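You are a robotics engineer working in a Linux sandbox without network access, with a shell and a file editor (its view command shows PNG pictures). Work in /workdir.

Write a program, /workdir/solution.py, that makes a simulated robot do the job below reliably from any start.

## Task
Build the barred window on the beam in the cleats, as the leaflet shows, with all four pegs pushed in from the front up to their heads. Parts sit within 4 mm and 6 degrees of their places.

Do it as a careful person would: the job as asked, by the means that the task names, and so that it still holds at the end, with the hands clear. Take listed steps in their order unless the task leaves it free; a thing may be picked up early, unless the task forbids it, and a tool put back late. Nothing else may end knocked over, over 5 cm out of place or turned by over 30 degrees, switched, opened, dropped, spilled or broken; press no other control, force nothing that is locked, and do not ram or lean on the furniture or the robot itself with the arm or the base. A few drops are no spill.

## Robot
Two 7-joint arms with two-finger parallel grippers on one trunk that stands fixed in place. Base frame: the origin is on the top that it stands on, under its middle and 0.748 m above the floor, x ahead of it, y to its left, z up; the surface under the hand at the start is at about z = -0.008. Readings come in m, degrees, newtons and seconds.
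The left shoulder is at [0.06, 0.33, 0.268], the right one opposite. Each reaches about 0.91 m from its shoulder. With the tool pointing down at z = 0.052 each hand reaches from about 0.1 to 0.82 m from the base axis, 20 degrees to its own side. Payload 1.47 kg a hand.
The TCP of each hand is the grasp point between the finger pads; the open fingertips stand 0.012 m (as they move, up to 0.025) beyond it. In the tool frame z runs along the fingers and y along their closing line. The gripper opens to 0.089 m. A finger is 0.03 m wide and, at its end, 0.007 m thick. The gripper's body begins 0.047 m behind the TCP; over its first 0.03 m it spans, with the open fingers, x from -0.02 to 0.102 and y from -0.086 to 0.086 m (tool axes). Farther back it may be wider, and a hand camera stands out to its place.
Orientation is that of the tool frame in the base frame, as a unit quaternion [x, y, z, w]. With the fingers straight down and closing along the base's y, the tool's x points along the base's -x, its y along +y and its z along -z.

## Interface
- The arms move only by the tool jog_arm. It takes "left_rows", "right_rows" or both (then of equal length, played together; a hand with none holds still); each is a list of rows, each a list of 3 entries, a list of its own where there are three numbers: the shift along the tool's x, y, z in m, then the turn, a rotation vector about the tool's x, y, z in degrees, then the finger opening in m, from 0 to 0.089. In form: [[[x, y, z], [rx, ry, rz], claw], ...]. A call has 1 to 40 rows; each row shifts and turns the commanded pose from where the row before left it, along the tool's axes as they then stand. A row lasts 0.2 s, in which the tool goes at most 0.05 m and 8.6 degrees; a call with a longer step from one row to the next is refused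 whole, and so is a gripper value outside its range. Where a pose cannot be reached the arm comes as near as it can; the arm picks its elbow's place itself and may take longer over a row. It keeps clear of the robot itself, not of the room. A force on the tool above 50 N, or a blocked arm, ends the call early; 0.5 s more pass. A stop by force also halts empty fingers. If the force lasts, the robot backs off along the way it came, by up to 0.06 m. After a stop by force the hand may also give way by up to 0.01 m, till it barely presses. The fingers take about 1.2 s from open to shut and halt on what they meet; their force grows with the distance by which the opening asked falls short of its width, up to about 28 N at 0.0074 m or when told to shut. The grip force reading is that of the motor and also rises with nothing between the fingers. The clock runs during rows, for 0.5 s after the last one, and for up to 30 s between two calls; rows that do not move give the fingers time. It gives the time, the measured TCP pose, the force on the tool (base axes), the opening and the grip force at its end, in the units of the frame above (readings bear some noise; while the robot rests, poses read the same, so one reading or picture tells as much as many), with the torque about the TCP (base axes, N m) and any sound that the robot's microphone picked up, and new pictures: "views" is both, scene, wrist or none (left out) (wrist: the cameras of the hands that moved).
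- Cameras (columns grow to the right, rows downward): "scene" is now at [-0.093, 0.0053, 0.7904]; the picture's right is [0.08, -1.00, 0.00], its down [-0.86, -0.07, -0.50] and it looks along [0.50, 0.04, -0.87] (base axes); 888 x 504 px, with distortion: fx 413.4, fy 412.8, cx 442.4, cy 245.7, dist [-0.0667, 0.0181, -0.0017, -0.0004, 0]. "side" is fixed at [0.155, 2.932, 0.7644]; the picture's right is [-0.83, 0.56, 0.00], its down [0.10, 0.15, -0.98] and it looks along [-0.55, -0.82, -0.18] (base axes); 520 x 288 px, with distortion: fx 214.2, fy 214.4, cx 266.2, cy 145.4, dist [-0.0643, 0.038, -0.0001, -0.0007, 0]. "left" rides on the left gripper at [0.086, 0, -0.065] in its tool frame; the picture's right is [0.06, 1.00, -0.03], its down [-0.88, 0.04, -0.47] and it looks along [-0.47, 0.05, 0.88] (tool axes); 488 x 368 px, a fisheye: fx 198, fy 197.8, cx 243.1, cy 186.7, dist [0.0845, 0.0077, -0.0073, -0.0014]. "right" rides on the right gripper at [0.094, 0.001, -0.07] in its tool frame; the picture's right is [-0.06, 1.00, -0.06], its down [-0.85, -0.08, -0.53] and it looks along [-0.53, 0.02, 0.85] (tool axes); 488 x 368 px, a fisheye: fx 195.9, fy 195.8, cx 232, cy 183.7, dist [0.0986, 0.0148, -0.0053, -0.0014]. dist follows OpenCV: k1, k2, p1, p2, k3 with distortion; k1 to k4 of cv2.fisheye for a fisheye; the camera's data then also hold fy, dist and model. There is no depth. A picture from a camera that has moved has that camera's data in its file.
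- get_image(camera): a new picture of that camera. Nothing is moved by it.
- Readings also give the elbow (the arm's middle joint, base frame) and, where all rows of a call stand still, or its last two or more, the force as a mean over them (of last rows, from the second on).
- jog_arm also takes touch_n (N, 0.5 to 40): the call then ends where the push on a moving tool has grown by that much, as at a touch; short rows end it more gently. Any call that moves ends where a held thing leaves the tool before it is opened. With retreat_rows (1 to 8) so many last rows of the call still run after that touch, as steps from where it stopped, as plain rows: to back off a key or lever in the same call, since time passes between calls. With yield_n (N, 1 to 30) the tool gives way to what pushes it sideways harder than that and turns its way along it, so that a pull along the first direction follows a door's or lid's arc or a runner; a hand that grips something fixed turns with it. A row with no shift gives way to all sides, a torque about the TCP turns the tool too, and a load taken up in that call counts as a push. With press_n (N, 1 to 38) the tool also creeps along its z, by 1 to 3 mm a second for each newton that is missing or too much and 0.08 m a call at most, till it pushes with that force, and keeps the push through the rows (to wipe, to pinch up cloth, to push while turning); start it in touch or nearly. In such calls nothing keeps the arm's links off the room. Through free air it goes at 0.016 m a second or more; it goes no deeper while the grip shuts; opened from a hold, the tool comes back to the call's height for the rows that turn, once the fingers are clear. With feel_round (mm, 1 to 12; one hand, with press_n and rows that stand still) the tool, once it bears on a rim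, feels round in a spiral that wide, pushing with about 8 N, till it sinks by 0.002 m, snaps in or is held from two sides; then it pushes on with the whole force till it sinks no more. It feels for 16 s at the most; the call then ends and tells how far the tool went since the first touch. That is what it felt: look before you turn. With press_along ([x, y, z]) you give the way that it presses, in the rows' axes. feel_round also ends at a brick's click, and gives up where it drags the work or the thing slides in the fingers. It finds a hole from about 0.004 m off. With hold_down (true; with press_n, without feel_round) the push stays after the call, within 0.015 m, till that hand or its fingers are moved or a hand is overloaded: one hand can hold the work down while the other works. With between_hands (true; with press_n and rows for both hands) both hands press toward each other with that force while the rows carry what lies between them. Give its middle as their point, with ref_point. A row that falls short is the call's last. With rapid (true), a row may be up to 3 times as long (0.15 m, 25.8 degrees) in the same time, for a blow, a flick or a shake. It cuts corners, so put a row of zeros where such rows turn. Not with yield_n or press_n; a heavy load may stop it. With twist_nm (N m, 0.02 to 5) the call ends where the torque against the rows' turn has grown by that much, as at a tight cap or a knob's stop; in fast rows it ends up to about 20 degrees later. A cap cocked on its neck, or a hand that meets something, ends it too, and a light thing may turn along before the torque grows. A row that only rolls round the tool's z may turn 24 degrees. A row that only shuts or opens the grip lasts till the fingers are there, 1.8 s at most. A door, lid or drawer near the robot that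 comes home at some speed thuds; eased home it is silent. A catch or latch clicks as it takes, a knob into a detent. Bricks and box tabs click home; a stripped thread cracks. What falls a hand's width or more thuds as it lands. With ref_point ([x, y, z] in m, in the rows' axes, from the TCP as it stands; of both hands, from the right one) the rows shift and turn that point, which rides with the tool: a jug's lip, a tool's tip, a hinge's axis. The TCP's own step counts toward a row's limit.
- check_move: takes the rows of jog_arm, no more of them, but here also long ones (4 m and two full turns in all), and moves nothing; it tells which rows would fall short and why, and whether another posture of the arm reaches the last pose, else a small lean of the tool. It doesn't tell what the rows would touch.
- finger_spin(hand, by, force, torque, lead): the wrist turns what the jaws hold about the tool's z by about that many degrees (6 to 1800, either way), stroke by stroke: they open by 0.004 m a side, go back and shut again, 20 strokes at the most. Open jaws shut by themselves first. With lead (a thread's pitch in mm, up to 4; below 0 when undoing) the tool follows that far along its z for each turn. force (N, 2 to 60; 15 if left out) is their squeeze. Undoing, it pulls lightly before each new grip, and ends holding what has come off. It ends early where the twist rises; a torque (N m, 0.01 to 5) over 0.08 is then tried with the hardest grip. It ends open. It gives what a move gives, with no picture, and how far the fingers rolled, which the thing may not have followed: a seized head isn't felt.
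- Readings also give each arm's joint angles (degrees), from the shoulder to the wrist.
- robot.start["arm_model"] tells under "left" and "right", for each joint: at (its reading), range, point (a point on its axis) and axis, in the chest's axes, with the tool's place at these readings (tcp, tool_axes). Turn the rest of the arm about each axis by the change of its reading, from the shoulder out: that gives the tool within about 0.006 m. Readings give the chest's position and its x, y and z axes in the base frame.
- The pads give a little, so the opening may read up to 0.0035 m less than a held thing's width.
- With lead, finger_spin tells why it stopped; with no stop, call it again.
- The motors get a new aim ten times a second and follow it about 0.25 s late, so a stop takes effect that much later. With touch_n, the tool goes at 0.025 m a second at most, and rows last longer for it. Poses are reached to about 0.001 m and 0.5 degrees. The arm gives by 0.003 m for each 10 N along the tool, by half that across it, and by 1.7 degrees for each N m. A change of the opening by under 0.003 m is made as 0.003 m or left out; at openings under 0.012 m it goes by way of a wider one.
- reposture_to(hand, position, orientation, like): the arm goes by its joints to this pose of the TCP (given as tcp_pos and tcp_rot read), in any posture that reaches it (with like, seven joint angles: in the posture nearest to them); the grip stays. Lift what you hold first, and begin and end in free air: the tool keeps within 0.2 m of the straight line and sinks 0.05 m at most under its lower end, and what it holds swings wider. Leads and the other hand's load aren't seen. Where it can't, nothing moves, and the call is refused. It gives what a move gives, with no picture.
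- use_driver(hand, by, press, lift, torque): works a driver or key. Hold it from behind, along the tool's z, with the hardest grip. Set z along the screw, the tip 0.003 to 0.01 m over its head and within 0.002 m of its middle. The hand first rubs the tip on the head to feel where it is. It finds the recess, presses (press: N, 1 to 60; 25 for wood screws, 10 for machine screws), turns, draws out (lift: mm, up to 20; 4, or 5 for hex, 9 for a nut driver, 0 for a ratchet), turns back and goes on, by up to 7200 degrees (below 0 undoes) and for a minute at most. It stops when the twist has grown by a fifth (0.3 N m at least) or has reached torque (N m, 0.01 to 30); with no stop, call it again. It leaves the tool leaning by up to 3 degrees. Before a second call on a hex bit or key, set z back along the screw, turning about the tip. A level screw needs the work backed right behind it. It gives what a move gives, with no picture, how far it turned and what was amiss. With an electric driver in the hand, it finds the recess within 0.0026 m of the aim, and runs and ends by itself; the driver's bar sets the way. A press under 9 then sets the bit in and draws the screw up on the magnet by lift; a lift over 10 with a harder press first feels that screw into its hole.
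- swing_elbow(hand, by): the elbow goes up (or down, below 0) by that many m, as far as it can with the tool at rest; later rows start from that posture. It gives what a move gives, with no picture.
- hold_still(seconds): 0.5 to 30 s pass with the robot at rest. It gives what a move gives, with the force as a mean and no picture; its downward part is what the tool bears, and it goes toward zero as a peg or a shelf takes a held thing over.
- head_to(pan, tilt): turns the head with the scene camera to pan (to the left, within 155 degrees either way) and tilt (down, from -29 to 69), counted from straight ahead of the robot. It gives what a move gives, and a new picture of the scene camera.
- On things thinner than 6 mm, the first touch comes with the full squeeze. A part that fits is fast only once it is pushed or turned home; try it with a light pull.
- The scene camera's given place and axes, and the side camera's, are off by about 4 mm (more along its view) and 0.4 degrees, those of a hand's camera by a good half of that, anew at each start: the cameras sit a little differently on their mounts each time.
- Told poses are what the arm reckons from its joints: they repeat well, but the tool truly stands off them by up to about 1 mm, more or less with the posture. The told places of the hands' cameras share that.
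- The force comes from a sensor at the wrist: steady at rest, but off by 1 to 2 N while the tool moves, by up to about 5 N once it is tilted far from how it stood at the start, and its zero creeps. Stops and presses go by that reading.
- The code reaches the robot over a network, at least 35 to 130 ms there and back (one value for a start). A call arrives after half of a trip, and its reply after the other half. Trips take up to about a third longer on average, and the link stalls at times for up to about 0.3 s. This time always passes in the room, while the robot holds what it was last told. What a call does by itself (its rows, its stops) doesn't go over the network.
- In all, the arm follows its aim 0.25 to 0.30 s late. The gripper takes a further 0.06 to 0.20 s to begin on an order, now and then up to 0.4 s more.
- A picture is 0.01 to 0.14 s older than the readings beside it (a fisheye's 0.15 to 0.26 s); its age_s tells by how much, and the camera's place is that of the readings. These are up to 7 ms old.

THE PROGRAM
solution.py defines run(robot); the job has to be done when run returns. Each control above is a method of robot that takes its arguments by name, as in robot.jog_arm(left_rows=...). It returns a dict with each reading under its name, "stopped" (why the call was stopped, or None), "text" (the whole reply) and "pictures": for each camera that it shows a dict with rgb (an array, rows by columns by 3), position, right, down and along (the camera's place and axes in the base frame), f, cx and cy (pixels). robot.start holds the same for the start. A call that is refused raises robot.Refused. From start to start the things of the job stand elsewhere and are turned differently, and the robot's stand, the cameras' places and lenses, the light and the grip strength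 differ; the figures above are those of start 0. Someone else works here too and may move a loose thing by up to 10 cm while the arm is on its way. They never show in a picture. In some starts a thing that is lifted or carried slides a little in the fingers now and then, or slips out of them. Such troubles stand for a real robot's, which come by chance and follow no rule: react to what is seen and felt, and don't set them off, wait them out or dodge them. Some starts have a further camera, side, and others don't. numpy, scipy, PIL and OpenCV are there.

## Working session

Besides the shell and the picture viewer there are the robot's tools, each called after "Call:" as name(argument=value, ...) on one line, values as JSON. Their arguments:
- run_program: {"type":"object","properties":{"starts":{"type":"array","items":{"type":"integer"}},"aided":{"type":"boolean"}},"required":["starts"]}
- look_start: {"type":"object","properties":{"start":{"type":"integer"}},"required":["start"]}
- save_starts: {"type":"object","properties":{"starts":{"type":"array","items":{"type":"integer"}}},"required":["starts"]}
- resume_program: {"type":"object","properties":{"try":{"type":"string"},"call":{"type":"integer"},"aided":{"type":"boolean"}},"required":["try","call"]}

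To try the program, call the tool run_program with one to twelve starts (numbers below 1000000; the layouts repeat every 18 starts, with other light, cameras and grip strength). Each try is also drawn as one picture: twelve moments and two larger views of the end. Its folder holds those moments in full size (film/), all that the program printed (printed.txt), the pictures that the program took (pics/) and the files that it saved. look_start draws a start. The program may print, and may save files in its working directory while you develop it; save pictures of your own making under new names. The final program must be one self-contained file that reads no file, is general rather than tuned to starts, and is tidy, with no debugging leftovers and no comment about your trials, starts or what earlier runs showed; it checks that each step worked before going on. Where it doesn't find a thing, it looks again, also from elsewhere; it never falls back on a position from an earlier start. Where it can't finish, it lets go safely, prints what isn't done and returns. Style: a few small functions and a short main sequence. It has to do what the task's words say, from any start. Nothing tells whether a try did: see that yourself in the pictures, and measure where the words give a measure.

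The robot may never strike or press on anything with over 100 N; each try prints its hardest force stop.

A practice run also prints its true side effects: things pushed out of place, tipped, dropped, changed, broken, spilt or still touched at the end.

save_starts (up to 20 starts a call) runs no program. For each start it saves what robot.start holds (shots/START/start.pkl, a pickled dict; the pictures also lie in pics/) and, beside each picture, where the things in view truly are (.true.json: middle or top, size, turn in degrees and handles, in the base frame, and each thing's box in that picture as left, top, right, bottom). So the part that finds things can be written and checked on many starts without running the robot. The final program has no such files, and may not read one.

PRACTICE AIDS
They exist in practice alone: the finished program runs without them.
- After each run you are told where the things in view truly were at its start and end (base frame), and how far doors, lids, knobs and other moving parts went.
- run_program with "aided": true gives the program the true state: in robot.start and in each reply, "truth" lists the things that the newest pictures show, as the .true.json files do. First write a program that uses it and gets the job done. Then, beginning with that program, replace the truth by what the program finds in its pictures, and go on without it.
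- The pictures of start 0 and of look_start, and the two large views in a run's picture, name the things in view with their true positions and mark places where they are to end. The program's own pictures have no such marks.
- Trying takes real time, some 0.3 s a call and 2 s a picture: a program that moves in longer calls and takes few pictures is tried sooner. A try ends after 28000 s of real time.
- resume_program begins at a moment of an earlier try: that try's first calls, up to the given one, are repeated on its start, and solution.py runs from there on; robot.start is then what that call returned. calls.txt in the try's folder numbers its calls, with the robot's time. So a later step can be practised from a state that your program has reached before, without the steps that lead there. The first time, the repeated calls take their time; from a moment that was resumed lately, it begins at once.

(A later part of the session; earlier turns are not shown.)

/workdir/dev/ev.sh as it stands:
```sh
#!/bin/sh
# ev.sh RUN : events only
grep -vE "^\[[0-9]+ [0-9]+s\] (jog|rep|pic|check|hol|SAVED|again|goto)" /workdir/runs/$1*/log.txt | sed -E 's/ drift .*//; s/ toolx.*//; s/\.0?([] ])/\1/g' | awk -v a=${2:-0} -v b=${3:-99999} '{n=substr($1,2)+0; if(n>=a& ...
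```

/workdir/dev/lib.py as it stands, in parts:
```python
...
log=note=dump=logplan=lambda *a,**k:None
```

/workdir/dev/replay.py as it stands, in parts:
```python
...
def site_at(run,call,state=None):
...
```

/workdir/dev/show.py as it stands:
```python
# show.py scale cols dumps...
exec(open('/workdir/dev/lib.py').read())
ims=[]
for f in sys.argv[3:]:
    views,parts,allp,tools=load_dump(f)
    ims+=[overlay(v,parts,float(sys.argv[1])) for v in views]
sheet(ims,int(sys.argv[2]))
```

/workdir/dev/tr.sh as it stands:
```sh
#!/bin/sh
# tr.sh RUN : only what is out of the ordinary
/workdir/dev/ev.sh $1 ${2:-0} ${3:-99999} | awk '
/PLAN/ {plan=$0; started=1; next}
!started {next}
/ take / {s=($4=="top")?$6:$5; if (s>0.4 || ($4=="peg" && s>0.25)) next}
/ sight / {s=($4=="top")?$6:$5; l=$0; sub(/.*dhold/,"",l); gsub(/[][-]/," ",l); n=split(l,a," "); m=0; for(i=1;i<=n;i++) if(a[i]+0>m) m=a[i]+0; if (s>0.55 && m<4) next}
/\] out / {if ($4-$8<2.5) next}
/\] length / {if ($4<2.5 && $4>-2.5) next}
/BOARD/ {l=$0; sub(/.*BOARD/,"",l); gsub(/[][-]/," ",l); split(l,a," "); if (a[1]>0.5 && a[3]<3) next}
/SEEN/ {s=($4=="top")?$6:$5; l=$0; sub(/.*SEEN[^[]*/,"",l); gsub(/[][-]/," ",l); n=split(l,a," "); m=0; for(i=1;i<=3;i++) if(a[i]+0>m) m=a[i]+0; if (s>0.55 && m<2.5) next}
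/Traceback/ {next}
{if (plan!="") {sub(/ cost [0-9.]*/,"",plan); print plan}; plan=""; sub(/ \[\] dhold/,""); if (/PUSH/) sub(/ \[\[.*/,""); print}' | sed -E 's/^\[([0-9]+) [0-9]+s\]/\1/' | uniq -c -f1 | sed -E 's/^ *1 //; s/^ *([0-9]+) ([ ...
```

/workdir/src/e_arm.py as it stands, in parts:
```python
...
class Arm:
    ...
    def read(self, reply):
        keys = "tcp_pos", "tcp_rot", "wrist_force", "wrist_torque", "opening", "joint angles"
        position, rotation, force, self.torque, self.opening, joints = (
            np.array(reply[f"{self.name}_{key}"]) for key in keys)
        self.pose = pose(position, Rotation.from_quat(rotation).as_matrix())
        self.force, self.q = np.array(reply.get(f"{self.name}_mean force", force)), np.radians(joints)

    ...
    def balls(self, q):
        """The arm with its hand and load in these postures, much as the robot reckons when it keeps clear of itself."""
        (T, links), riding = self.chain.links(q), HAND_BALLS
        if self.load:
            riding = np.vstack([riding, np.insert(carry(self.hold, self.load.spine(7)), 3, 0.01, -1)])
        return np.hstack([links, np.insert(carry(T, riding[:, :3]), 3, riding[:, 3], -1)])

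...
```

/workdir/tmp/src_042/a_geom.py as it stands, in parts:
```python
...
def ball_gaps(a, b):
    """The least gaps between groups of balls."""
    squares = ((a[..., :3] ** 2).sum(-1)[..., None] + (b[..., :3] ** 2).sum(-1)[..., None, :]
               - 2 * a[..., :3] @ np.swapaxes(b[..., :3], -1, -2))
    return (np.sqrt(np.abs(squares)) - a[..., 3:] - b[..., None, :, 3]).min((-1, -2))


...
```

```bash
cd /workdir && grep -h "near the other" runs/0[0-3]*/log.txt | wc -l; grep "near the other" runs/0[0-3]*/log.txt | cut -c1-50; cat > tmp/k2.py <<'E'
exec(open('/workdir/dev/replay.py').read())
np.set_printoptions(precision=3,suppress=True,linewidth=200)
import sys
seen=set()
for f in sorted(glob.glob('/workdir/runs/0[2-4]*/log.txt')):
  run=f.split('/')[-2]
  for l in open(f):
    if 'near the other arm' in l and ' jog ' in l and run not in seen:
        seen.add(run); call=int(l[1:].split()[0])
        try: site=site_at(run,call)
        except Exception as e: print(run,e); continue
        a,b=[x.balls(x.q[None])[0] for x in site.arms]
        G=np.linalg.norm(a[:,None,:3]-b[None,:,:3],axis=2)-a[:,None,3]-b[None,:,3]
        i,j=np.unravel_index(G.argmin(),G.shape)
        print(run,call,[np.degrees(x.q).round() for x in site.arms],'gap %.3f'%G.min(),i,j,a[i],b[j], 'stem %.3f %.3f'%(ball_gaps(a,site.arms[1].stem),ball_gaps(b,site.arms[0].stem)))
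E
python tmp/k2.py; python dev/show.py 1 2 runs/042_start123/c_0937.pkl >/dev/null 2>&1; ls runs/042_start123/film | head -20
```

```text
3
runs/022_start0/log.txt:[384 602s] jog right 5 p [
runs/022_start0/log.txt:[874 1264s] jog right 6 p 
runs/033_start67/log.txt:[743 1157s] jog left 40 p
022_start0 384 [array([-29.,  -7.,   6.,  98.,   1.,  89.,  -1.]), array([ 37.,   0.,  48., 109., -32.,  69.,  58.])] gap 0.038 3 22 [0.087 0.265 0.327 0.05 ] [0.155 0.19  0.347 0.015] stem 0.495 0.120
033_start67 743 [array([-87., -10., -15., 138., -92., -28.,  42.]), array([ 75.,  35.,   2., 102., -30.,  45., -76.])] gap 0.011 1 18 [0.13  0.326 0.268 0.05 ] [0.168 0.232 0.267 0.04 ] stem 0.547 0.043
042_start123 993 [array([-96.,   4.,   5.,  90.,   7.,  93.,  55.]), array([ 74.,  58.,   2.,  59., -18.,  86., -94.])] gap 0.018 1 18 [0.13  0.337 0.268 0.05 ] [0.236 0.331 0.257 0.04 ] stem 0.555 0.050
00_0s.png
01_49s.png
02_90s.png
03_183s.png
04_258s.png
05_399s.png
06_550s.png
07_799s.png
08_940s.png
09_1157s.png
10_1353s.png
11_1634s.png
```

View /workdir/runs/042_start123/film.png

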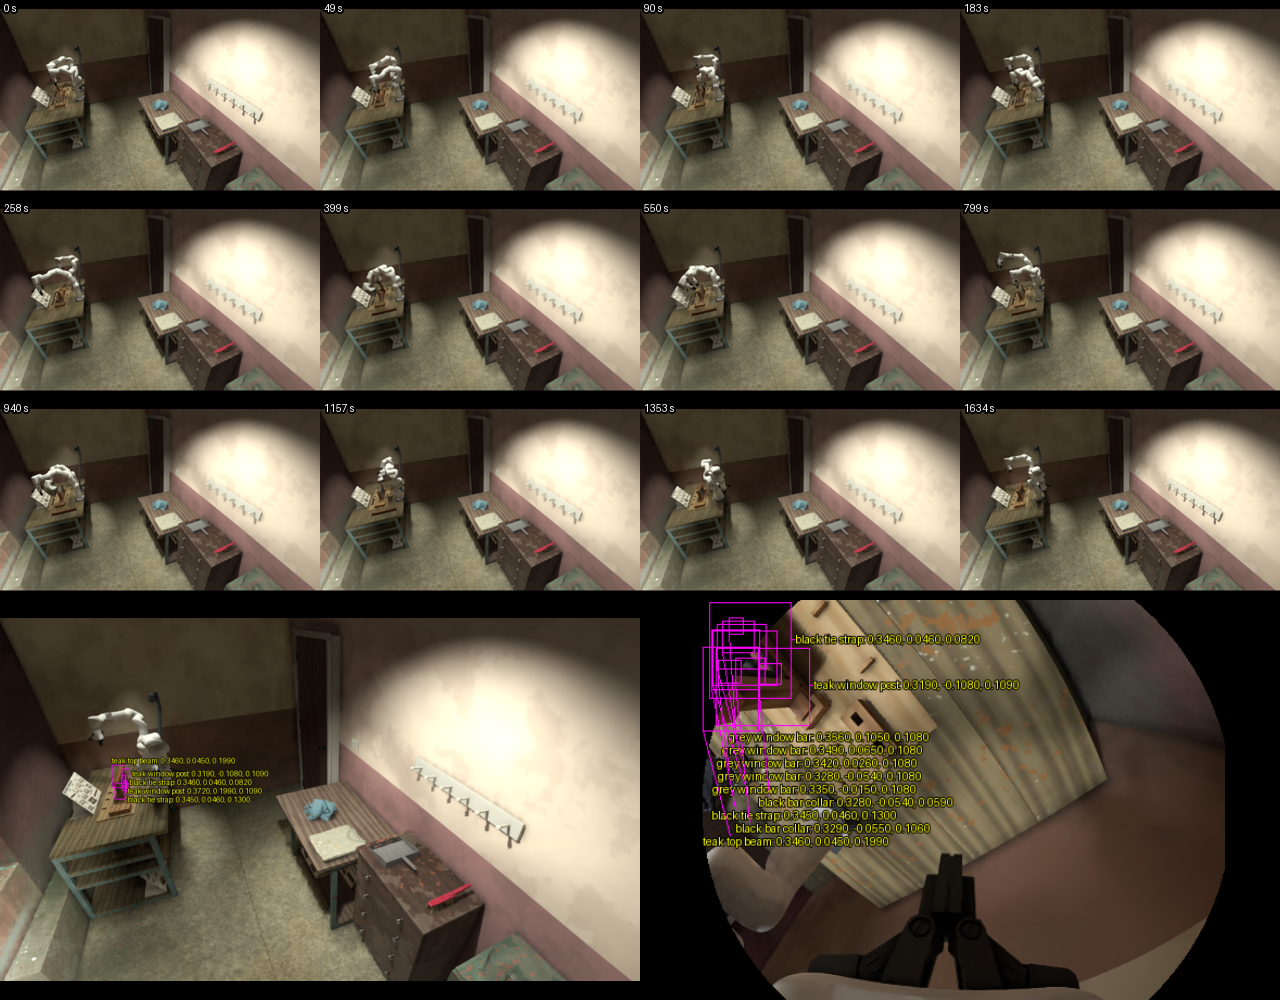

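```bash
cd /workdir && cat > dev/w.sh <<'E'
#!/bin/sh
# w.sh RUN FROM TO : whole log lines, shortened
awk -v a=$2 -v b=$3 '{n=substr($1,2)+0; if(n>=a&&n<=b&&$3!="pic"&&$3!="goto") print}' /workdir/runs/$1*/log.txt | sed -E "s/ e \[[^]]*\] \[[^]]*\]//; s/ M \[[^]]*\]//; s/^\[([0-9]+) [0-9]+s\]/\1/; s/\{'touch_n': ([0-9]*)\}/T\1/; s/([[ -])0\./\1./g; s/; the commanded pose is now the measured one//; s/ (jog|rep) (.)[a-z]*/ \1 \2/" | cut -c1-${4:-220}
E
chmod +x dev/w.sh; dev/w.sh 042_start127 1016 1025; grep locate runs/042_start127/log.txt | awk '{n=substr($1,2)+0; if(n>1025) print}' | cut -c1-110 | head -14; ls runs/042_start127/l_*; python dev/show.py 0.9 3 runs/042_start127/l_1126.pkl
```

```text
1017 jog l 8 p [-451.5 -156.5 82.9] t1 F [-. -.1 -.3] w 60.5 q [-78 -20 -2 163 -1 38 112]
1018 take top beam .73 [.5 .1 -.] .1
1019 jog l 1 p [-451.6 -156.5 83.] t1 F [-.1 . -.1] w 60.5 q [-78 -20 -2 163 -1 38 112]
1020 jog l 16 T6 p [-451.1 -155.9 23.2] t1 F [-.1 .1 -.4] w 60.5 q [-77 -7 -2 165 -1 22 112]
1021 jog l 1 p [-451. -155.9 23.2] t1 F [-.2 .1 -.3] w 48.0 q [-77 -7 -2 165 -1 22 112]
1022 jog l 6 p [-450.5 -156. 83.6] t1 F [-.2 .1 -4.6] w 48.0 q [-77 -20 -2 163 -1 38 112]
1024 jog l 7 p [-450.1 -156.1 376.7] t1 F [-.3 .2 -4.7] w 48.0 q [-78 -35 -1 123 0 93 112]
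1025 rep l 0 p [-387.2 -33. 378.4] t1 F [-1. -1.3 -.5] w 9.2 q [-52 -36 1 123 0 93 116] stopped (left hand): the held thing left the tool ['heard: thud', 'stopped (left hand): the held thing left the tool; the commanded 
1025 TROUBLE the arm was stopped on its way
[1042 1636s] locate top beam 0.14 [-0.987 -0.005 0.163 -0.436 0.058 0.022]
[1042 1636s] locate top beam 0.16 [-0.724 -0.667 -0.176 -0.549 -0.02 0.151]
[1080 1688s] locate top beam 0.95 [0.011 -0.004 -1. -0.72 -0.019 0.01]
[1096 1711s] locate top beam 0.88 [0.002 -0.002 -1. -0.719 -0.019 0.01]
[1113 1742s] locate top beam 0.65 [0.003 -0.007 -1. -0.719 -0.019 0.01]
[1126 1763s] locate top beam 0.68 [-0. -0.003 -1. -0.719 -0.019 0.01]
[1144 1800s] locate top beam 0.56 [-0.001 -0.003 -1. -0.719 -0.019 0.01]
[1156 1821s] locate top beam 0.6 [0. -0.003 -1. -0.719 -0.019 0.01]
[1180 1868s] locate top beam 0.56 [-0.002 -0.003 -1. -0.72 -0.019 0.01]
[1192 1886s] locate top beam 0.6 [0.001 -0.002 -1. -0.719 -0.019 0.01]
[1210 1922s] locate top beam 0.57 [-0.006 -0.001 -1. -0.72 -0.019 0.009]
[1223 1944s] locate top beam 0.6 [-0.001 -0.003 -1. -0.719 -0.019 0.01]
[1240 1977s] locate top beam 0.55 [-0.002 -0.005 -1. -0.719 -0.019 0.01]
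[1251 1994s] locate top beam 0.57 [0.001 -0.004 -1. -0.719 -0.019 0.01]
runs/042_start127/l_0132.pkl
runs/042_start127/l_0279.pkl
runs/042_start127/l_0693.pkl
runs/042_start127/l_0742.pkl
runs/042_start127/l_0878.pkl
runs/042_start127/l_1096.pkl
runs/042_start127/l_1126.pkl
runs/042_start127/l_1156.pkl
runs/042_start127/l_1192.pkl
runs/042_start127/l_1223.pkl
runs/042_start127/l_1251.pkl
runs/042_start127/l_1279.pkl
runs/042_start127/l_1312.pkl
runs/042_start127/l_1347.pkl
runs/042_start127/l_1378.pkl
runs/042_start127/l_1411.pkl
```

View /workdir/runs/042_start127/film.png

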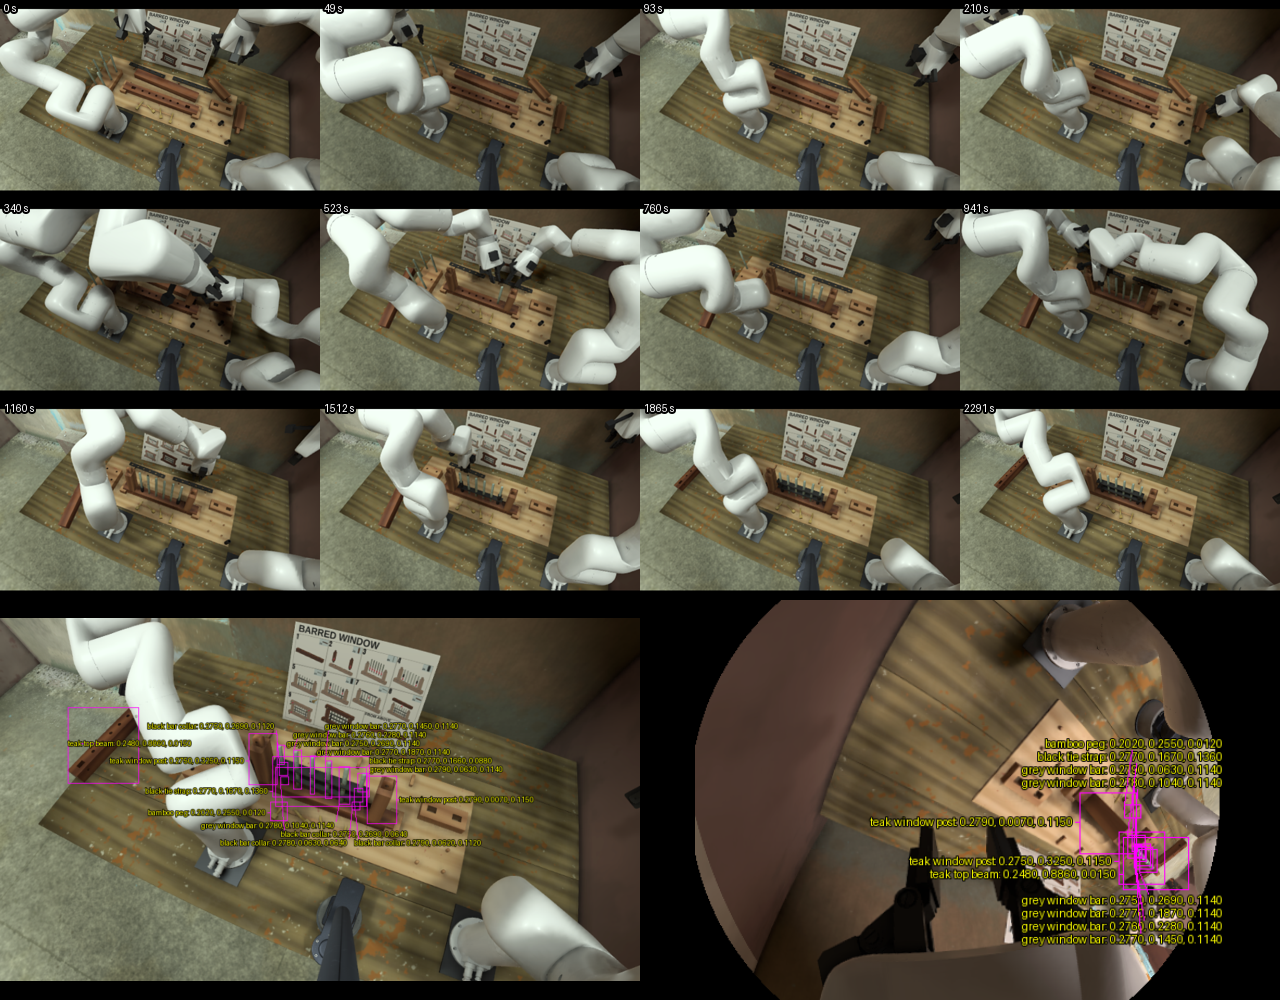

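```bash
cd /workdir && dev/tr.sh 042_start125 | grep -v locate | head -32; grep -E "SAVED|SEEN collar" runs/042_start125/log.txt | tail -7
```

```text
122 PLAN post left from [.542 -.008 .014] to [.154 0 .107] tilts 15 75
172 NOWAY right [17 50 5 86 49 106 -145] [.03 .03]
333 PLAN bar left from [-.358 -.001 .094] to [-.02 0 .107] tilts 1 0
343 take bar .39 [.5 1 -0] .5
374 PLAN bar left from [-.36 .061 .094] to [-.06 -0 .107] tilts 0 0
417 SEEN bar .33 [3.2 -.8 -2.7] [-1 .8 0]
424 SEEN bar .53 [1.7 -.1 -2.2] [-1.4 .3 -0]
514 PLAN collar left from [.375 -.029 .021] to [.1 -0 .058] tilts 4 0
540 sight collar .78 [1.6 .2 -.2] [-.6 -4.8 -0]
598 PLAN strap right from [.141 .154 .015] to [0 0 .081] tilts 0 0
652 out 117.5 of 119 goal 54 9
705 out 117.5 of 119 goal 54 10
748 out 118.3 of 119 goal 57 11
793 out 117.4 of 119 goal 57 12
841 out 118 of 119 goal 57 13
842 TROUBLE a strap would not go in
891 PLAN strap left from [-.145 .158 .016] to [0 0 .081] tilts 0 0
942 out 117.3 of 119 goal 51 9
986 out 117.2 of 119 goal 51 10
1030 out 117.9 of 119 goal 51 11
1097 out 116.8 of 119 goal 51 12
[424 661s] SAVED 7
[424 661s] SAVED 7
[467 729s] SAVED 8
[514 826s] SEEN collar 0.8 [0.6 -0.4 0.5] [0.7 0. -0.]
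[514 826s] SAVED 9
[598 942s] SEEN collar 0.88 [0.4 -0.3 -0.3] [0.4 0.2 0.1]
[598 942s] SAVED 10
```

View /workdir/runs/042_start125/film.png

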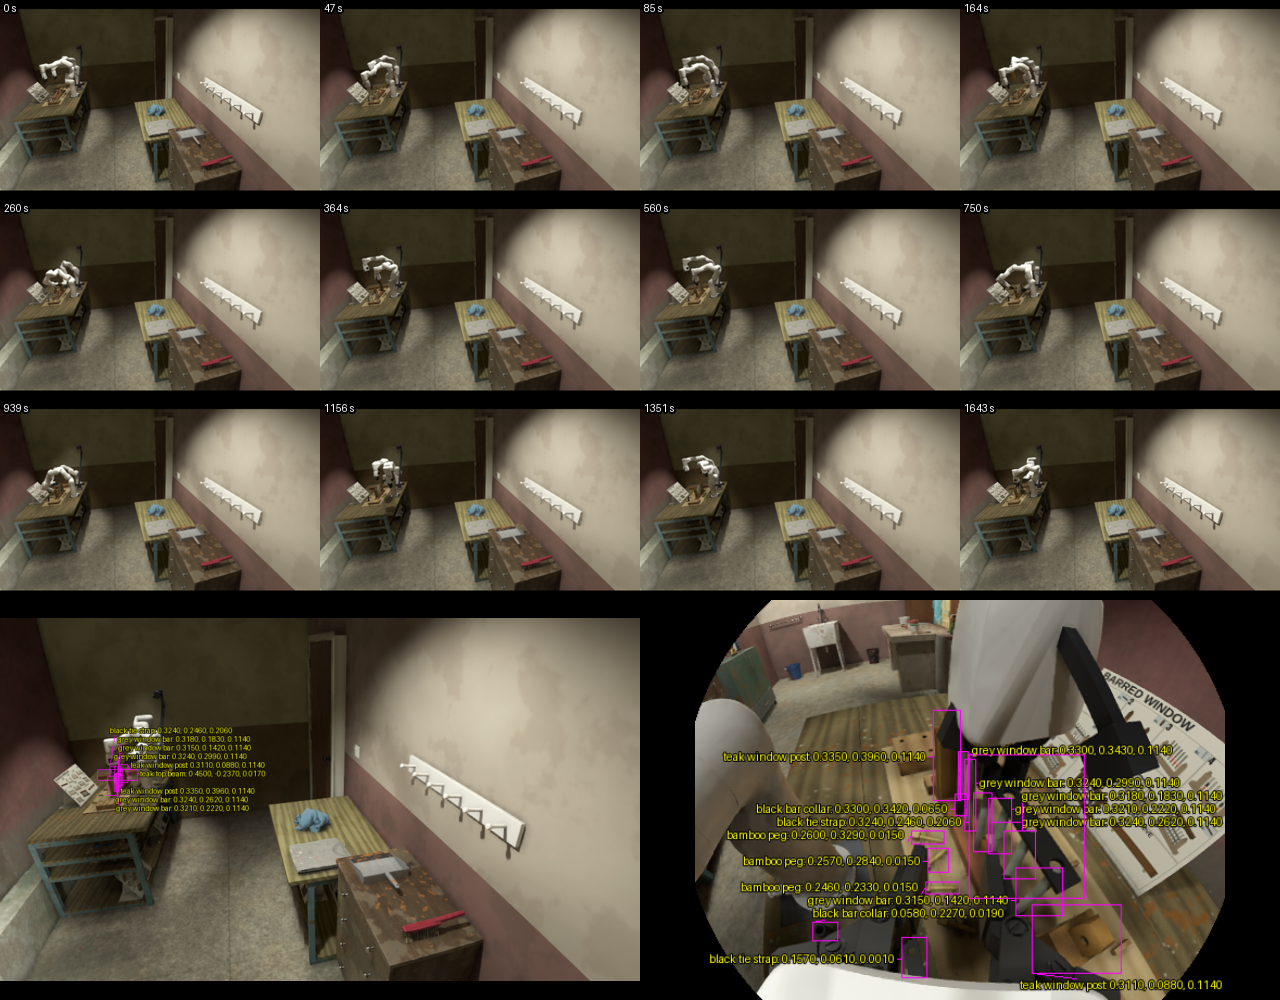

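```bash
cd /workdir && dev/w.sh 042_start125 388 424 | grep -v " rep " | cut -c1-150; grep "sight strap" runs/042_start125/log.txt | head -4 | cut -c1-260; grep -h "SEEN bar" runs/042*/log.txt runs/036*/log.txt | sed -E 's/.*SEEN bar//; s/[][]/ /g' | awk '{printf "%s %.1f %.1f\n", $1, sqrt($2*$2+$3*$3), sqrt($5*$5+$6*$6)}' | sort -k2 -n | tail -8;  python dev/show.py 1.3 2 runs/042_start125/c_0424.pkl
```

```text
388 jog l 1 p [-359.2 60.9 160.9] t0 F [-.4 -.6 .] w 10.8 q [-35 -1 -2 129 0 52 63]
389 jog l 8 p [-359.1 60.4 250.7] t0 F [-.2 -.5 -1.6] w 10.8 q [-34 -7 -3 119 0 67 64]
391 jog l 6 p [-359. 60.9 492.9] t0 F [-.2 -.5 -2.] w 10.8 q [-34 3 -4 67 1 110 63]
394 jog l 8 p [-60.6 .1 236.1] t0 F [-.2 -.5 -1.6] w 10.8 q [5 -42 1 150 1 72 91]
396 jog r 7 p [140.9 182.4 258.6] t21 F [-.3 .6 .4] w 55.2 q [35 26 1 79 21 77 79]
397 jog r 8 p [-49.9 105.3 160.6] t39 F [.1 .4 .3] w 55.2 q [44 48 7 66 38 62 86]
398 jog r 3 p [-50.9 102.5 163.9] t39 F [-.2 .8 -.] w 55.2 q [44 47 7 66 38 61 87]
400 sight bar .64 [] dhold [-.1 .3 -.1] [.2 .4 -.] drift [[. . .]]
401 jog l 2 p [-60.2 15.8 236.3] t1 F [-.2 -.7 -1.7] w 10.8 q [5 -38 1 148 1 70 90]
402 jog l 37 T4 p [-59.9 16.4 194.5] t1 F [-.1 -.4 .] w 10.8 q [4 -36 1 154 1 62 90] stopped in row 25 (left hand): TOUCH
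402 length -.4
403 jog l 1 p [-60.1 15.3 202.] t1 F [-.3 -.6 -1.6] w 10.8 q [4 -37 1 153 1 64 90]
404 jog l 3 p [-60.6 -.7 202.6] t1 F [.1 -.5 -1.7] w 10.8 q [4 -41 1 155 1 66 90]
406 sight bar .62 [] dhold [.1 . -.9] [-.1 -.1 -.] drift [[. . .]]
407 jog l 3 p [-60.6 -.7 202.6] t1 F [-.1 -.6 -1.5] w 10.8 q [4 -41 1 155 1 66 90]
408 jog l 15 T3 p [-60.2 -.8 174.1] t1 F [-. -.7 -1.5] w 10.8 q [4 -39 1 159 2 60 90]
409 jog l 1 T40 p [-60.2 -.7 174.3] t1 F [-.1 -.7 -1.5] w 10.8 q [4 -39 1 159 2 60 90]
409 out -.6 of 20 goal 0 7
410 jog l 1 p [-60.2 -.6 174.3] t1 F [-.1 -.7 -.1] w 19.2 q [4 -39 1 159 2 60 90]
411 jog l 12 p [-60.4 -1.2 276.9] t0 F [-.2 -.8 -.4] w 19.2 q [3 -42 2 144 2 79 90]
413 jog l 10 p [-88.2 -43.6 237.3] t25 F [.6 -.4 -.9] w 19.2 q [-10 -64 -12 163 14 73 103]
416 jog r 6 p [-46.6 64. 209.3] t41 F [.1 .4 .4] w 55.2 q [44 42 10 68 38 67 85]
417 SEEN bar .33 [3.2 -.8 -2.7] [-1. .8 .]
419 jog l 2 p [-87.9 -43.2 323.8] t25 F [.5 -.5 -.8] w 19.2 q [-8 -61 -10 148 14 84 108]
422 jog l 6 p [11.9 -84.2 156.] t55 F [.4 .2 .] w 19.2 q [72 -25 4 162 -37 86 148]
424 SEEN bar .53 [1.7 -.1 -2.2] [-1.4 .3 -.]
424 SAVED 7
424 SAVED 7
424 PLAN bar left cost .5 from [-.36 -.061 .094] to [-.1 . .107] tilts 0 0 toolx [.9 .5 -.] [-49. -17. -2. 145. -1. 52. -24.] [-3. -38. . 158. . 60. -
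[622 978s] sight strap 0.86 [] dhold [-0.9 0.5 -0.9] [-0.1 -0.3 -0.1] drift [[0.8 -0.1 0.5] [0. -0.7 -0.] [-0.8 -1. -0.3] [0.1 -0.7 -0.1] [0.8 -0.5 -0.2] [-0.3 -0.9 0.]]
[625 981s] sight strap 0.87 [] dhold [0.2 -0.4 0.4] [-0.4 -0. -0.] drift [[0.1 -0.1 0.] [0.2 -0.6 0.1] [0.5 -0.8 0.1] [0.4 -0.4 -0.1] [-1.7 1.7 0.6] [0.2 0. -0.1]]
[664 1034s] sight strap 0.84 [] dhold [0. -0.2 -1.] [-0.1 -0.4 0.1] drift [[-0.8 -0.9 -0.7] [-0.4 -1.1 -0.2] [-0.3 -1.4 -0.2] [0.7 -0.2 -0.1] [-1.4 0.4 0.4] [0.1 -0.6 -0.1]]
[667 1037s] sight strap 0.89 [] dhold [0.5 -0.1 0.4] [0.2 -0. 0.] drift [[0.3 -0.4 0.2] [0.4 -0.9 0.1] [0.4 -0.9 0.] [0.6 -0.5 -0.1] [-1.5 1.1 0.5] [0.2 -0.1 -0.1]]
0.82 1.3 0.3
0.82 1.4 0.6
0.85 1.5 1.6
0.86 1.5 1.1
0.83 1.6 0.1
0.53 1.7 1.4
0.75 2.3 1.4
0.33 3.3 1.3
```

View /workdir/tmp/m.png

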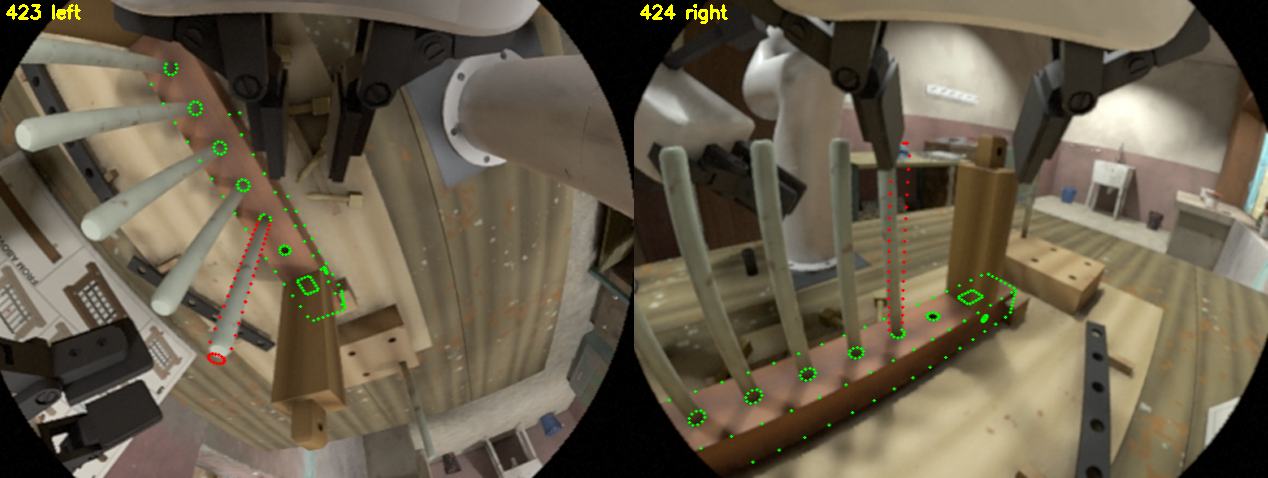

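```bash
cd /workdir && s=130; grep SAVED runs/042_start$s/log.txt | tail -5 | tr '\n' ' '; n=$(grep SAVED runs/042_start$s/log.txt | tail -1 | sed -E 's/\[([0-9]+).*/\1/'); dev/tr.sh 042_start$s $n | grep -v locate | cut -c1-110 | head -50
```

```text
[841 1331s] SAVED 14 [923 1449s] SAVED 15 [1184 1949s] SAVED 16 [1277 2076s] SAVED 17 [1561 2536s] SAVED 18 1561 PLAN peg left from [-.069 .294 .027] to [.155 -.031 .193] tilts 9 20
1576 take peg .23 [1.4 .7 -.1] 2.1
1581 TROUBLE the fingers missed a peg
1711 PLAN peg left from [-.074 .287 0] to [.155 -.031 .193] tilts 4 25
1724 take peg .13 [-4.2 2.4 -.1] 2.1
1724 TROUBLE a peg is no longer where it was
1841 NOWAY right [-153 -50 -16 165 -13 88 2] [.03 .03]
1841 NOWAY right [154 -35 23 165 9 83 -11] [.03 .019]
1853 TROUBLE no peg can be gripped
1862 NOWAY right [101 -31 -18 161 9 86 -155] [.03 .027]
1868 NOWAY right [142 -30 15 165 -8 74 155] [.017 .03]
1882 NOWAY right [153 -24 9 158 3 85 -2] [.016 .028]
1894 NOWAY right [129 -41 11 166 -4 76 154] [.02 .024]
1897 NOWAY right [9 -26 4 132 -3 84 153] [.025 .03]
```

```bash
cd /workdir && dev/w.sh 042_start134 1206 1222 200; echo; dev/w.sh 042_start135 980 1001 170
```

```text
1206 jog r 1 T40 p [162.1 -59.1 35.6] t45 F [.6 -6.6 .8] w .0 q [75 18 3 136 -70 50 -135]
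1207 jog r 1 T40 p [162.1 -59.1 35.8] t45 F [-4.1 -7.7 -3.1] w .0 q [75 17 3 136 -70 50 -136]
1208 jog r 1 T40 p [162.1 -58.2 35.9] t45 F [3.3 -13.5 4.5] w .0 q [75 17 3 136 -70 50 -136]
1209 jog r 1 T40 p [162.1 -58.3 36.] t45 F [-1.4 -11.3 -3.7] w .0 q [75 17 3 136 -70 50 -136]
1210 jog r 1 T40 p [162.1 -58.2 35.9] t45 F [.4 -13.6 2.8] w .0 q [75 17 3 136 -70 50 -136]
1211 jog r 2 T40 p [162.1 -59.5 35.8] t45 F [-1.4 -1.2 -2.4] w .0 q [75 18 3 136 -70 50 -135]
1212 jog r 3 p [161.9 -78.9 35.] t46 F [-.5 1.8 -.5] w .0 q [77 18 5 136 -68 52 -134]
1214 jog l 1 p [-470.1 -495.5 359.5] t0 F [.6 -1.1 .2] w .0 q [-116 -11 -4 106 -1 85 120]
1215 rep l 0 p [63.9 -90.4 321.3] t59 F [.5 -.8 .2] w .0 q [-15 -27 1 152 -121 -81 55]
1217 jog l 8 p [61.6 -86.5 192.4] t59 F [.7 -.9 .3] w .0 q [-15 -6 -5 167 -116 -65 19] stopped in row 5 (left hand): the arm was blocked (forearm on something outside) ['the left forearm leant on some
1217 TROUBLE the arm was stopped on its way
1219 jog l 3 p [61.8 -86.6 321.8] t59 F [.5 -1.1 .3] w .0 q [-14 -27 -1 152 -122 -80 53] ['hardest press of base, trunk or arm so far: 35 N']
1220 rep l 0 p [63.7 -80.1 322.] t21 F [.3 -1.1 -.1] w .0 q [28 -59 1 149 17 75 132] ['hardest press of base, trunk or arm so far: 35 N']
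1222 jog l 4 p [63. -80. 233.1] t21 F [.3 -.9 .1] w .0 q [28 -62 3 164 20 63 128] ['hardest press of base, trunk or arm so far: 35 N']

981 sight peg .76 [] dhold [-6.4 .1 -.1] [.2 11.9 -.4] drift [[. . .]]
983 jog l 3 p [1.6 -74.2 321.7] t32 F [-1.2 -.6 -.] w .0 q [67 8 6 102 -18 42 -148]
984 rep l 0 p [-551.7 143. 360.6] t0 F [-1. . -.3] w .0 q [0 -34 0 124 0 90 -120]
986 jog l 3 p [-551.2 143.2 360.7] t0 F [-1.1 -. -.2] w .0 q [0 -34 0 124 0 90 -120]
988 jog r 6 p [182.9 -89.1 45.7] t44 F [.9 .3 .2] w 16.1 q [-79 13 36 142 19 66 -158]
990 jog l 4 p [-559.3 152.3 507.] t0 F [-1.6 -.3 -.4] w .0 q [1 -21 -2 89 -1 112 -121]
991 rep l 0 p [-83.5 -111. 488.6] t54 F [-.7 -.5 .4] w .0 q [12 -35 48 118 43 35 -22]
993 jog l 6 p [8.4 -93.1 247.8] t54 F [-.7 -.3 .1] w .0 q [-74 -13 150 127 26 -13 -14]
994 jog l 7 p [86.8 -88. 49.] t54 F [-.5 -.8 .3] w .0 q [-90 -51 158 107 -6 -30 24] ['the left forearm leant on something, up to 21 N']
995 jog l 3 p [87.3 -91.7 50.7] t55 F [-.7 -.7 .1] w .0 q [-91 -51 159 107 -7 -31 25] ['the left forearm leant on something, up to 48 N', 'hardest press of base, trunk or
997 sight peg .61 [] dhold [3. -.1 2.6] [-.6 -10.2 -1.3] drift [[. . .]]
999 jog l 8 p [2.3 -43.8 302.2] t52 F [-.6 -.1 -.2] w .0 q [-75 -6 140 123 -21 1 25] ['the left forearm leant on something, up to 46 N', 'hardest press of base, trunk or 
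1000 jog l 1 p [7.6 -59.5 306.] t51 F [-.2 -.4 .1] w .0 q [-76 -6 143 122 -16 3 20] ['hardest press of base, trunk or arm so far: 48 N']
1001 jog l 8 p [-173.7 185.5 202.9] t30 F [-.4 -.7 .] w .0 q [-84 -5 126 128 -20 23 20] ['hardest press of base, trunk or arm so far: 48 N']
```

```bash
cd /workdir && sed -i "s/^for run,call in .*/for run,call in [(a,int(b)) for a,b in (x.split('\/') for x in sys.argv[1:])]:/; 1i import sys" tmp/k1.py && python tmp/k1.py 042_start134/1217 042_start135/995 | grep -v "max x"; dev/tr.sh 042_start130 923 1561 | grep -v -e locate -e NOWAY| cut -c1-110 | head -40; ls runs/042_start130/[lt]_1[5-9]*; python dev/show.py 0.85 3 runs/042_start130/t_1576.pkl runs/042_start130/t_1724.pkl runs/042_start135/v_0997.pkl
```

```text
042_start134 1217 left [ -15.   -6.   -5.  167. -116.  -65.   19.] gap 0.009 ball 17 thing 40/46 ball base [0.297 0.395 0.28 ] win [-0.182 -0.042  0.271] scale 0.986
    before [ -15.  -27.    1.  152. -121.  -81.   55.]
042_start135 995 left [-91. -51. 159. 107.  -7. -31.  25.] gap -0.009 ball 17 thing 22/46 ball base [ 0.254 -0.106  0.158] win [-0.151 -0.059  0.151] scale 0.996
    before [-90. -51. 158. 107.  -6. -30.  24.]
923 PLAN peg left from [.08 -.092 .007] to [-.155 -.031 .022] tilts 54 52
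935 take peg .24 [.7 -.8 0] .9
939 TROUBLE the peg can't be brought to its place as it is held
1089 PLAN peg left from [-.464 -.037 -.002] to [-.155 -.031 .022] tilts 52 52
1134 SEEN peg .68 [-.2 -19.8 .2] [.2 -.1 .1]
1134 PUSH left 1.7
1184 PLAN peg right from [-.052 -.087 .007] to [.155 -.031 .022] tilts 12 12
1229 SEEN peg .71 [1.2 -30.4 -.2] [1.3 -1 1.4]
1229 PUSH right 1.2
1277 PLAN peg right from [.036 -.077 .007] to [-.155 -.031 .193] tilts 6 0
1297 TROUBLE the peg can't be brought to its place as it is held
1442 TROUBLE ASTRAY
1448 PLAN peg left from [-.157 .112 .008] to [-.155 -.031 .193] tilts 12 12
1475 sight peg .69 [-.6 -.8 -0] [0 -5.1 1]
1520 SEEN peg .71 [.7 -24.3 -1.2] [2 .4 .5]
1520 PUSH right 1
runs/042_start130/l_1711.pkl
runs/042_start130/l_1853.pkl
runs/042_start130/t_1576.pkl
runs/042_start130/t_1724.pkl
```

View /workdir/tmp/m.png

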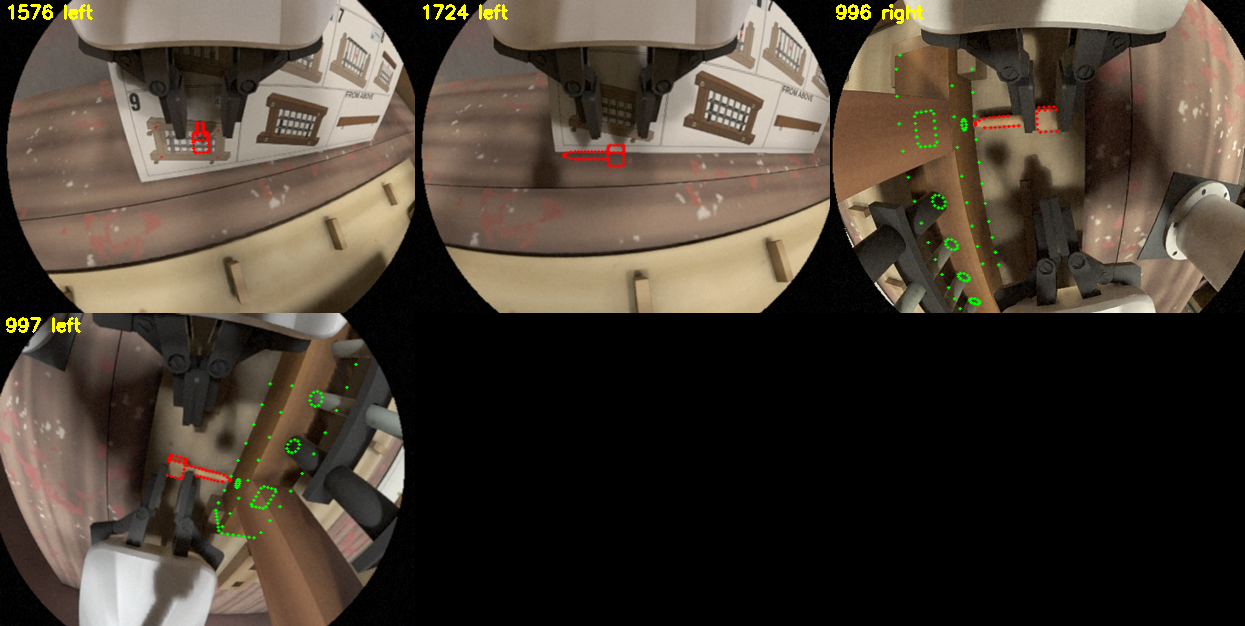

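```bash
cd /workdir && dev/w.sh 042_start130 937 952 150; grep locate runs/042_start130/log.txt | awk '{n=substr($1,2)+0; if(n>939) print}' | sed -E 's/ [0-9]+s\] locate peg//; s/\[[^ ]+ [^ ]+ [^ ]+ ([^ ]+ [^ ]+ [^ ]+)\]$/\1/; s/0\./\./g' | tr '\n' ' '; echo; dev/w.sh 042_start130 1295 1310 150; grep "locate peg" runs/042_start130/log.txt | head -5; dev/w.sh 042_start123 812 824 150
```

```text
937 jog l 9 T6 p [59.6 -93. 29.] t54 F [1.5 .2 1.4] w 21.7 q [98 -83 -136 166 -118 20 -20]
938 jog l 1 p [59.6 -93. 28.9] t54 F [1.5 -.1 1.4] w 14.8 q [98 -83 -136 166 -118 20 -20]
939 jog l 3 p [59.8 -94. 61.8] t54 F [2. .2 .9] w 14.8 q [95 -79 -128 171 -111 20 -20]
939 NOWAY left [-27. 4. 1. 158. 47. 64. -163.] [.015 .03]
939 NOWAY left [62. 73. -86. 152. 78. 125. 172.] [.015 .014]
939 TROUBLE the peg can't be brought to its place as it is held
940 jog l 1 p [59.9 -93.8 61.4] t54 F [2. .4 1.] w 14.8 q [95 -79 -128 171 -111 20 -20]
942 jog l 6 p [59.1 -93.7 327.5] t54 F [1.7 .3 .9] w 14.8 q [96 -95 -47 166 -39 52 -13]
943 rep l 0 p [-41. 109.1 328.3] t30 F [.6 -.6 1.3] w 14.8 q [18 9 0 90 15 107 32]
945 jog l 8 p [-40.7 108.3 63.6] t30 F [1.1 .3 .9] w 14.8 q [19 23 1 116 16 68 23]
946 jog l 22 T4 p [-40.8 109.3 31.3] t30 F [.8 .2 1.1] w 14.8 q [19 27 2 116 16 64 22] stopped in row 18 (left hand): TOUCH
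947 jog l 1 p [-40.8 109.4 31.4] t30 F [1. .2 1.1] w 22.8 q [19 27 2 116 16 64 22]
948 jog l 7 p [-43.1 114.8 76.] t30 F [1. .1 1.1] w 22.8 q [18 22 1 114 16 71 23]
950 jog l 8 p [-44.9 111.5 180.] t22 F [.5 .3 1.1] w 22.8 q [22 8 0 114 11 78 62]
951 jog l 7 p [-46. 105.9 184.7] t11 F [.4 -. .7] w 22.8 q [25 0 0 123 4 68 112]
952 jog l 9 p [-43.8 102.1 192.] t2 F [.4 .3 1.] w 22.8 q [24 -8 4 131 -1 59 154]
[960 .3 -.036 .092 .008 [974 .3 -.036 .092 .008 [974 .42 -.049 .272 . [987 .36 -.069 .294 .027 [1030 .46 .475 -.276 .024 [1046 .35 .468 -.256 .023 [1046 .39 -.492 -.379 .012 [1068 .23 -.518 -.456 .027 [1324 .45 -.157 .112 .009 [1343 .43 -.157 .112 .008 [1343 .43 -.157 .112 .008 [1359 .42 -.157 .112 .008 [1405 .42 -.157 .112 .008 [1423 .42 -.157 .112 .008 [1423 .44 .47 -.263 .026 [1448 .35 .471 -.272 .026 [1592 .38 -.087 .285 -.002 [1606 .34 -.074 .287 . [1606 .36 .112 .328 .01 [1626 .33 .059 .305 .027 [1672 .52 -.175 -.347 .029 [1689 .33 -.179 -.353 .024 [1689 .36 .466 -.27 .032 [1711 .29 .47 -.265 .025 [1743 .32 -.226 .193 .017 [1759 .22 -.241 .187 .004 [1759 .29 -.129 .316 .042 [1777 .3 -.107 .323 .031 [1821 .51 -.167 -.34 .034 [1836 .29 -.155 -.361 .028 [1836 .44 .47 -.272 .026 [1853 .41 .49 -.237 .026 [1868 .34 .421 -.221 .025 [1882 .28 .465 -.243 .027 [1882 .31 .452 -.242 .025 [1897 .38 .471 -.275 .025 [1949 .36 -.054 .184 .004 
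1295 jog r 3 p [40.3 -76.8 63.4] t6 F [.4 .6 -.4] w 14.8 q [62 13 7 130 -9 41 -18]
1296 check right ['right hand would fall short: row 6, 7, 8 (row 6: the arm would meet the other arm; short by .04 m and 20.0 degrees; no clear postur
1296 NOWAY right [69. 36. -1. 68. . 76. 77.] [.03 .03]
1297 check right ['right hand would fall short: row 10, 11 (row 10: the arm would meet the other arm; short by .02 m and 3.0 degrees; no clear posture
1297 NOWAY right [69. 36. -. 68. . 76. 77.] [.03 .03]
1297 TROUBLE the peg can't be brought to its place as it is held
1298 jog r 1 p [40.4 -76.9 63.5] t6 F [.5 .6 -.5] w 14.8 q [62 13 7 130 -9 41 -18]
1300 jog r 9 p [-103.2 -83.8 344.] t19 F [-.4 .6 -.2] w 14.8 q [66 7 10 95 -11 61 13]
1301 jog r 9 p [-172.5 -.8 376.4] t19 F [. .5 -.5] w 14.8 q [64 27 5 62 -7 73 52]
1302 jog r 10 p [-157. 106.8 63.6] t4 F [.6 .4 -.2] w 14.8 q [56 58 -1 55 5 68 72]
1303 jog r 22 T4 p [-157.4 107.2 30.2] t4 F [.6 .4 .5] w 14.8 q [56 61 -1 56 5 64 72] stopped in row 20 (right hand): TOUCH
1304 jog r 1 p [-157.3 107.3 30.1] t4 F [.6 .4 .1] w 22.8 q [56 61 -1 56 5 64 72]
1305 jog r 7 p [-157.2 107.3 76.5] t4 F [.5 .4 -.1] w 22.8 q [56 58 -1 54 5 69 73]
1307 jog r 8 p [-66.9 65.6 377.2] t4 F [.5 .5 -.1] w 22.8 q [55 32 -1 47 4 102 75]
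1308 rep r 0 p [395.1 347.7 376.6] t0 F [.6 .4 -.3] w 22.8 q [0 15 0 74 0 92 120]
1310 jog r 3 p [394.4 347.7 366.4] t0 F [.3 .5 -.2] w 22.8 q [0 14 0 76 0 90 120]
[99 128s] locate peg 0.53 [0.018 -0.013 1. -0.052 -0.087 0.007]
[99 128s] locate peg 0.52 [0.02 -0.016 1. -0.089 -0.094 0.007]
[99 128s] locate peg 0.49 [0.999 0.04 0.034 0.08 -0.092 0.007]
[99 128s] locate peg 0.47 [-0.078 -0.058 0.995 0.036 -0.077 0.007]
[960 1529s] locate peg 0.3 [0.057 -0.036 -0.998 -0.036 0.092 0.008]
812 jog r 3 p [-96.8 -101.9 62.4] t12 F [-. .6 -.2] w 15.2 q [70 25 2 113 -19 45 -65]
814 jog r 7 p [-155.9 -95.9 44.7] t12 F [.1 .1 .2] w 15.2 q [67 35 6 101 -22 45 -83]
816 jog l 1 p [-647.1 -674.1 367.1] t0 F [-.3 .4 .1] w 54.9 q [-115 14 -6 76 2 90 -1]
817 rep l 0 p [-270.6 -59.3 329.1] t37 F [-.4 .1 .] w 54.9 q [-22 -27 -2 130 28 100 52]
819 jog l 6 p [-271.5 -59.3 171.2] t37 F [-.4 .3 .] w 54.9 q [-22 -19 -1 148 30 76 40]
821 sight peg .59 [] dhold [1.9 1.4 -.8] [.2 -2. .6] drift [[. . .]]
821 TROUBLE the peg can't be brought to its place as it is held
822 jog r 1 p [-155.8 -95.9 44.8] t12 F [-. .6 .2] w 15.2 q [67 35 6 101 -22 45 -83]
824 jog l 4 p [-271.7 -59.9 329.1] t37 F [-.4 .4 -.3] w 54.9 q [-22 -27 -3 130 28 101 53]
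```

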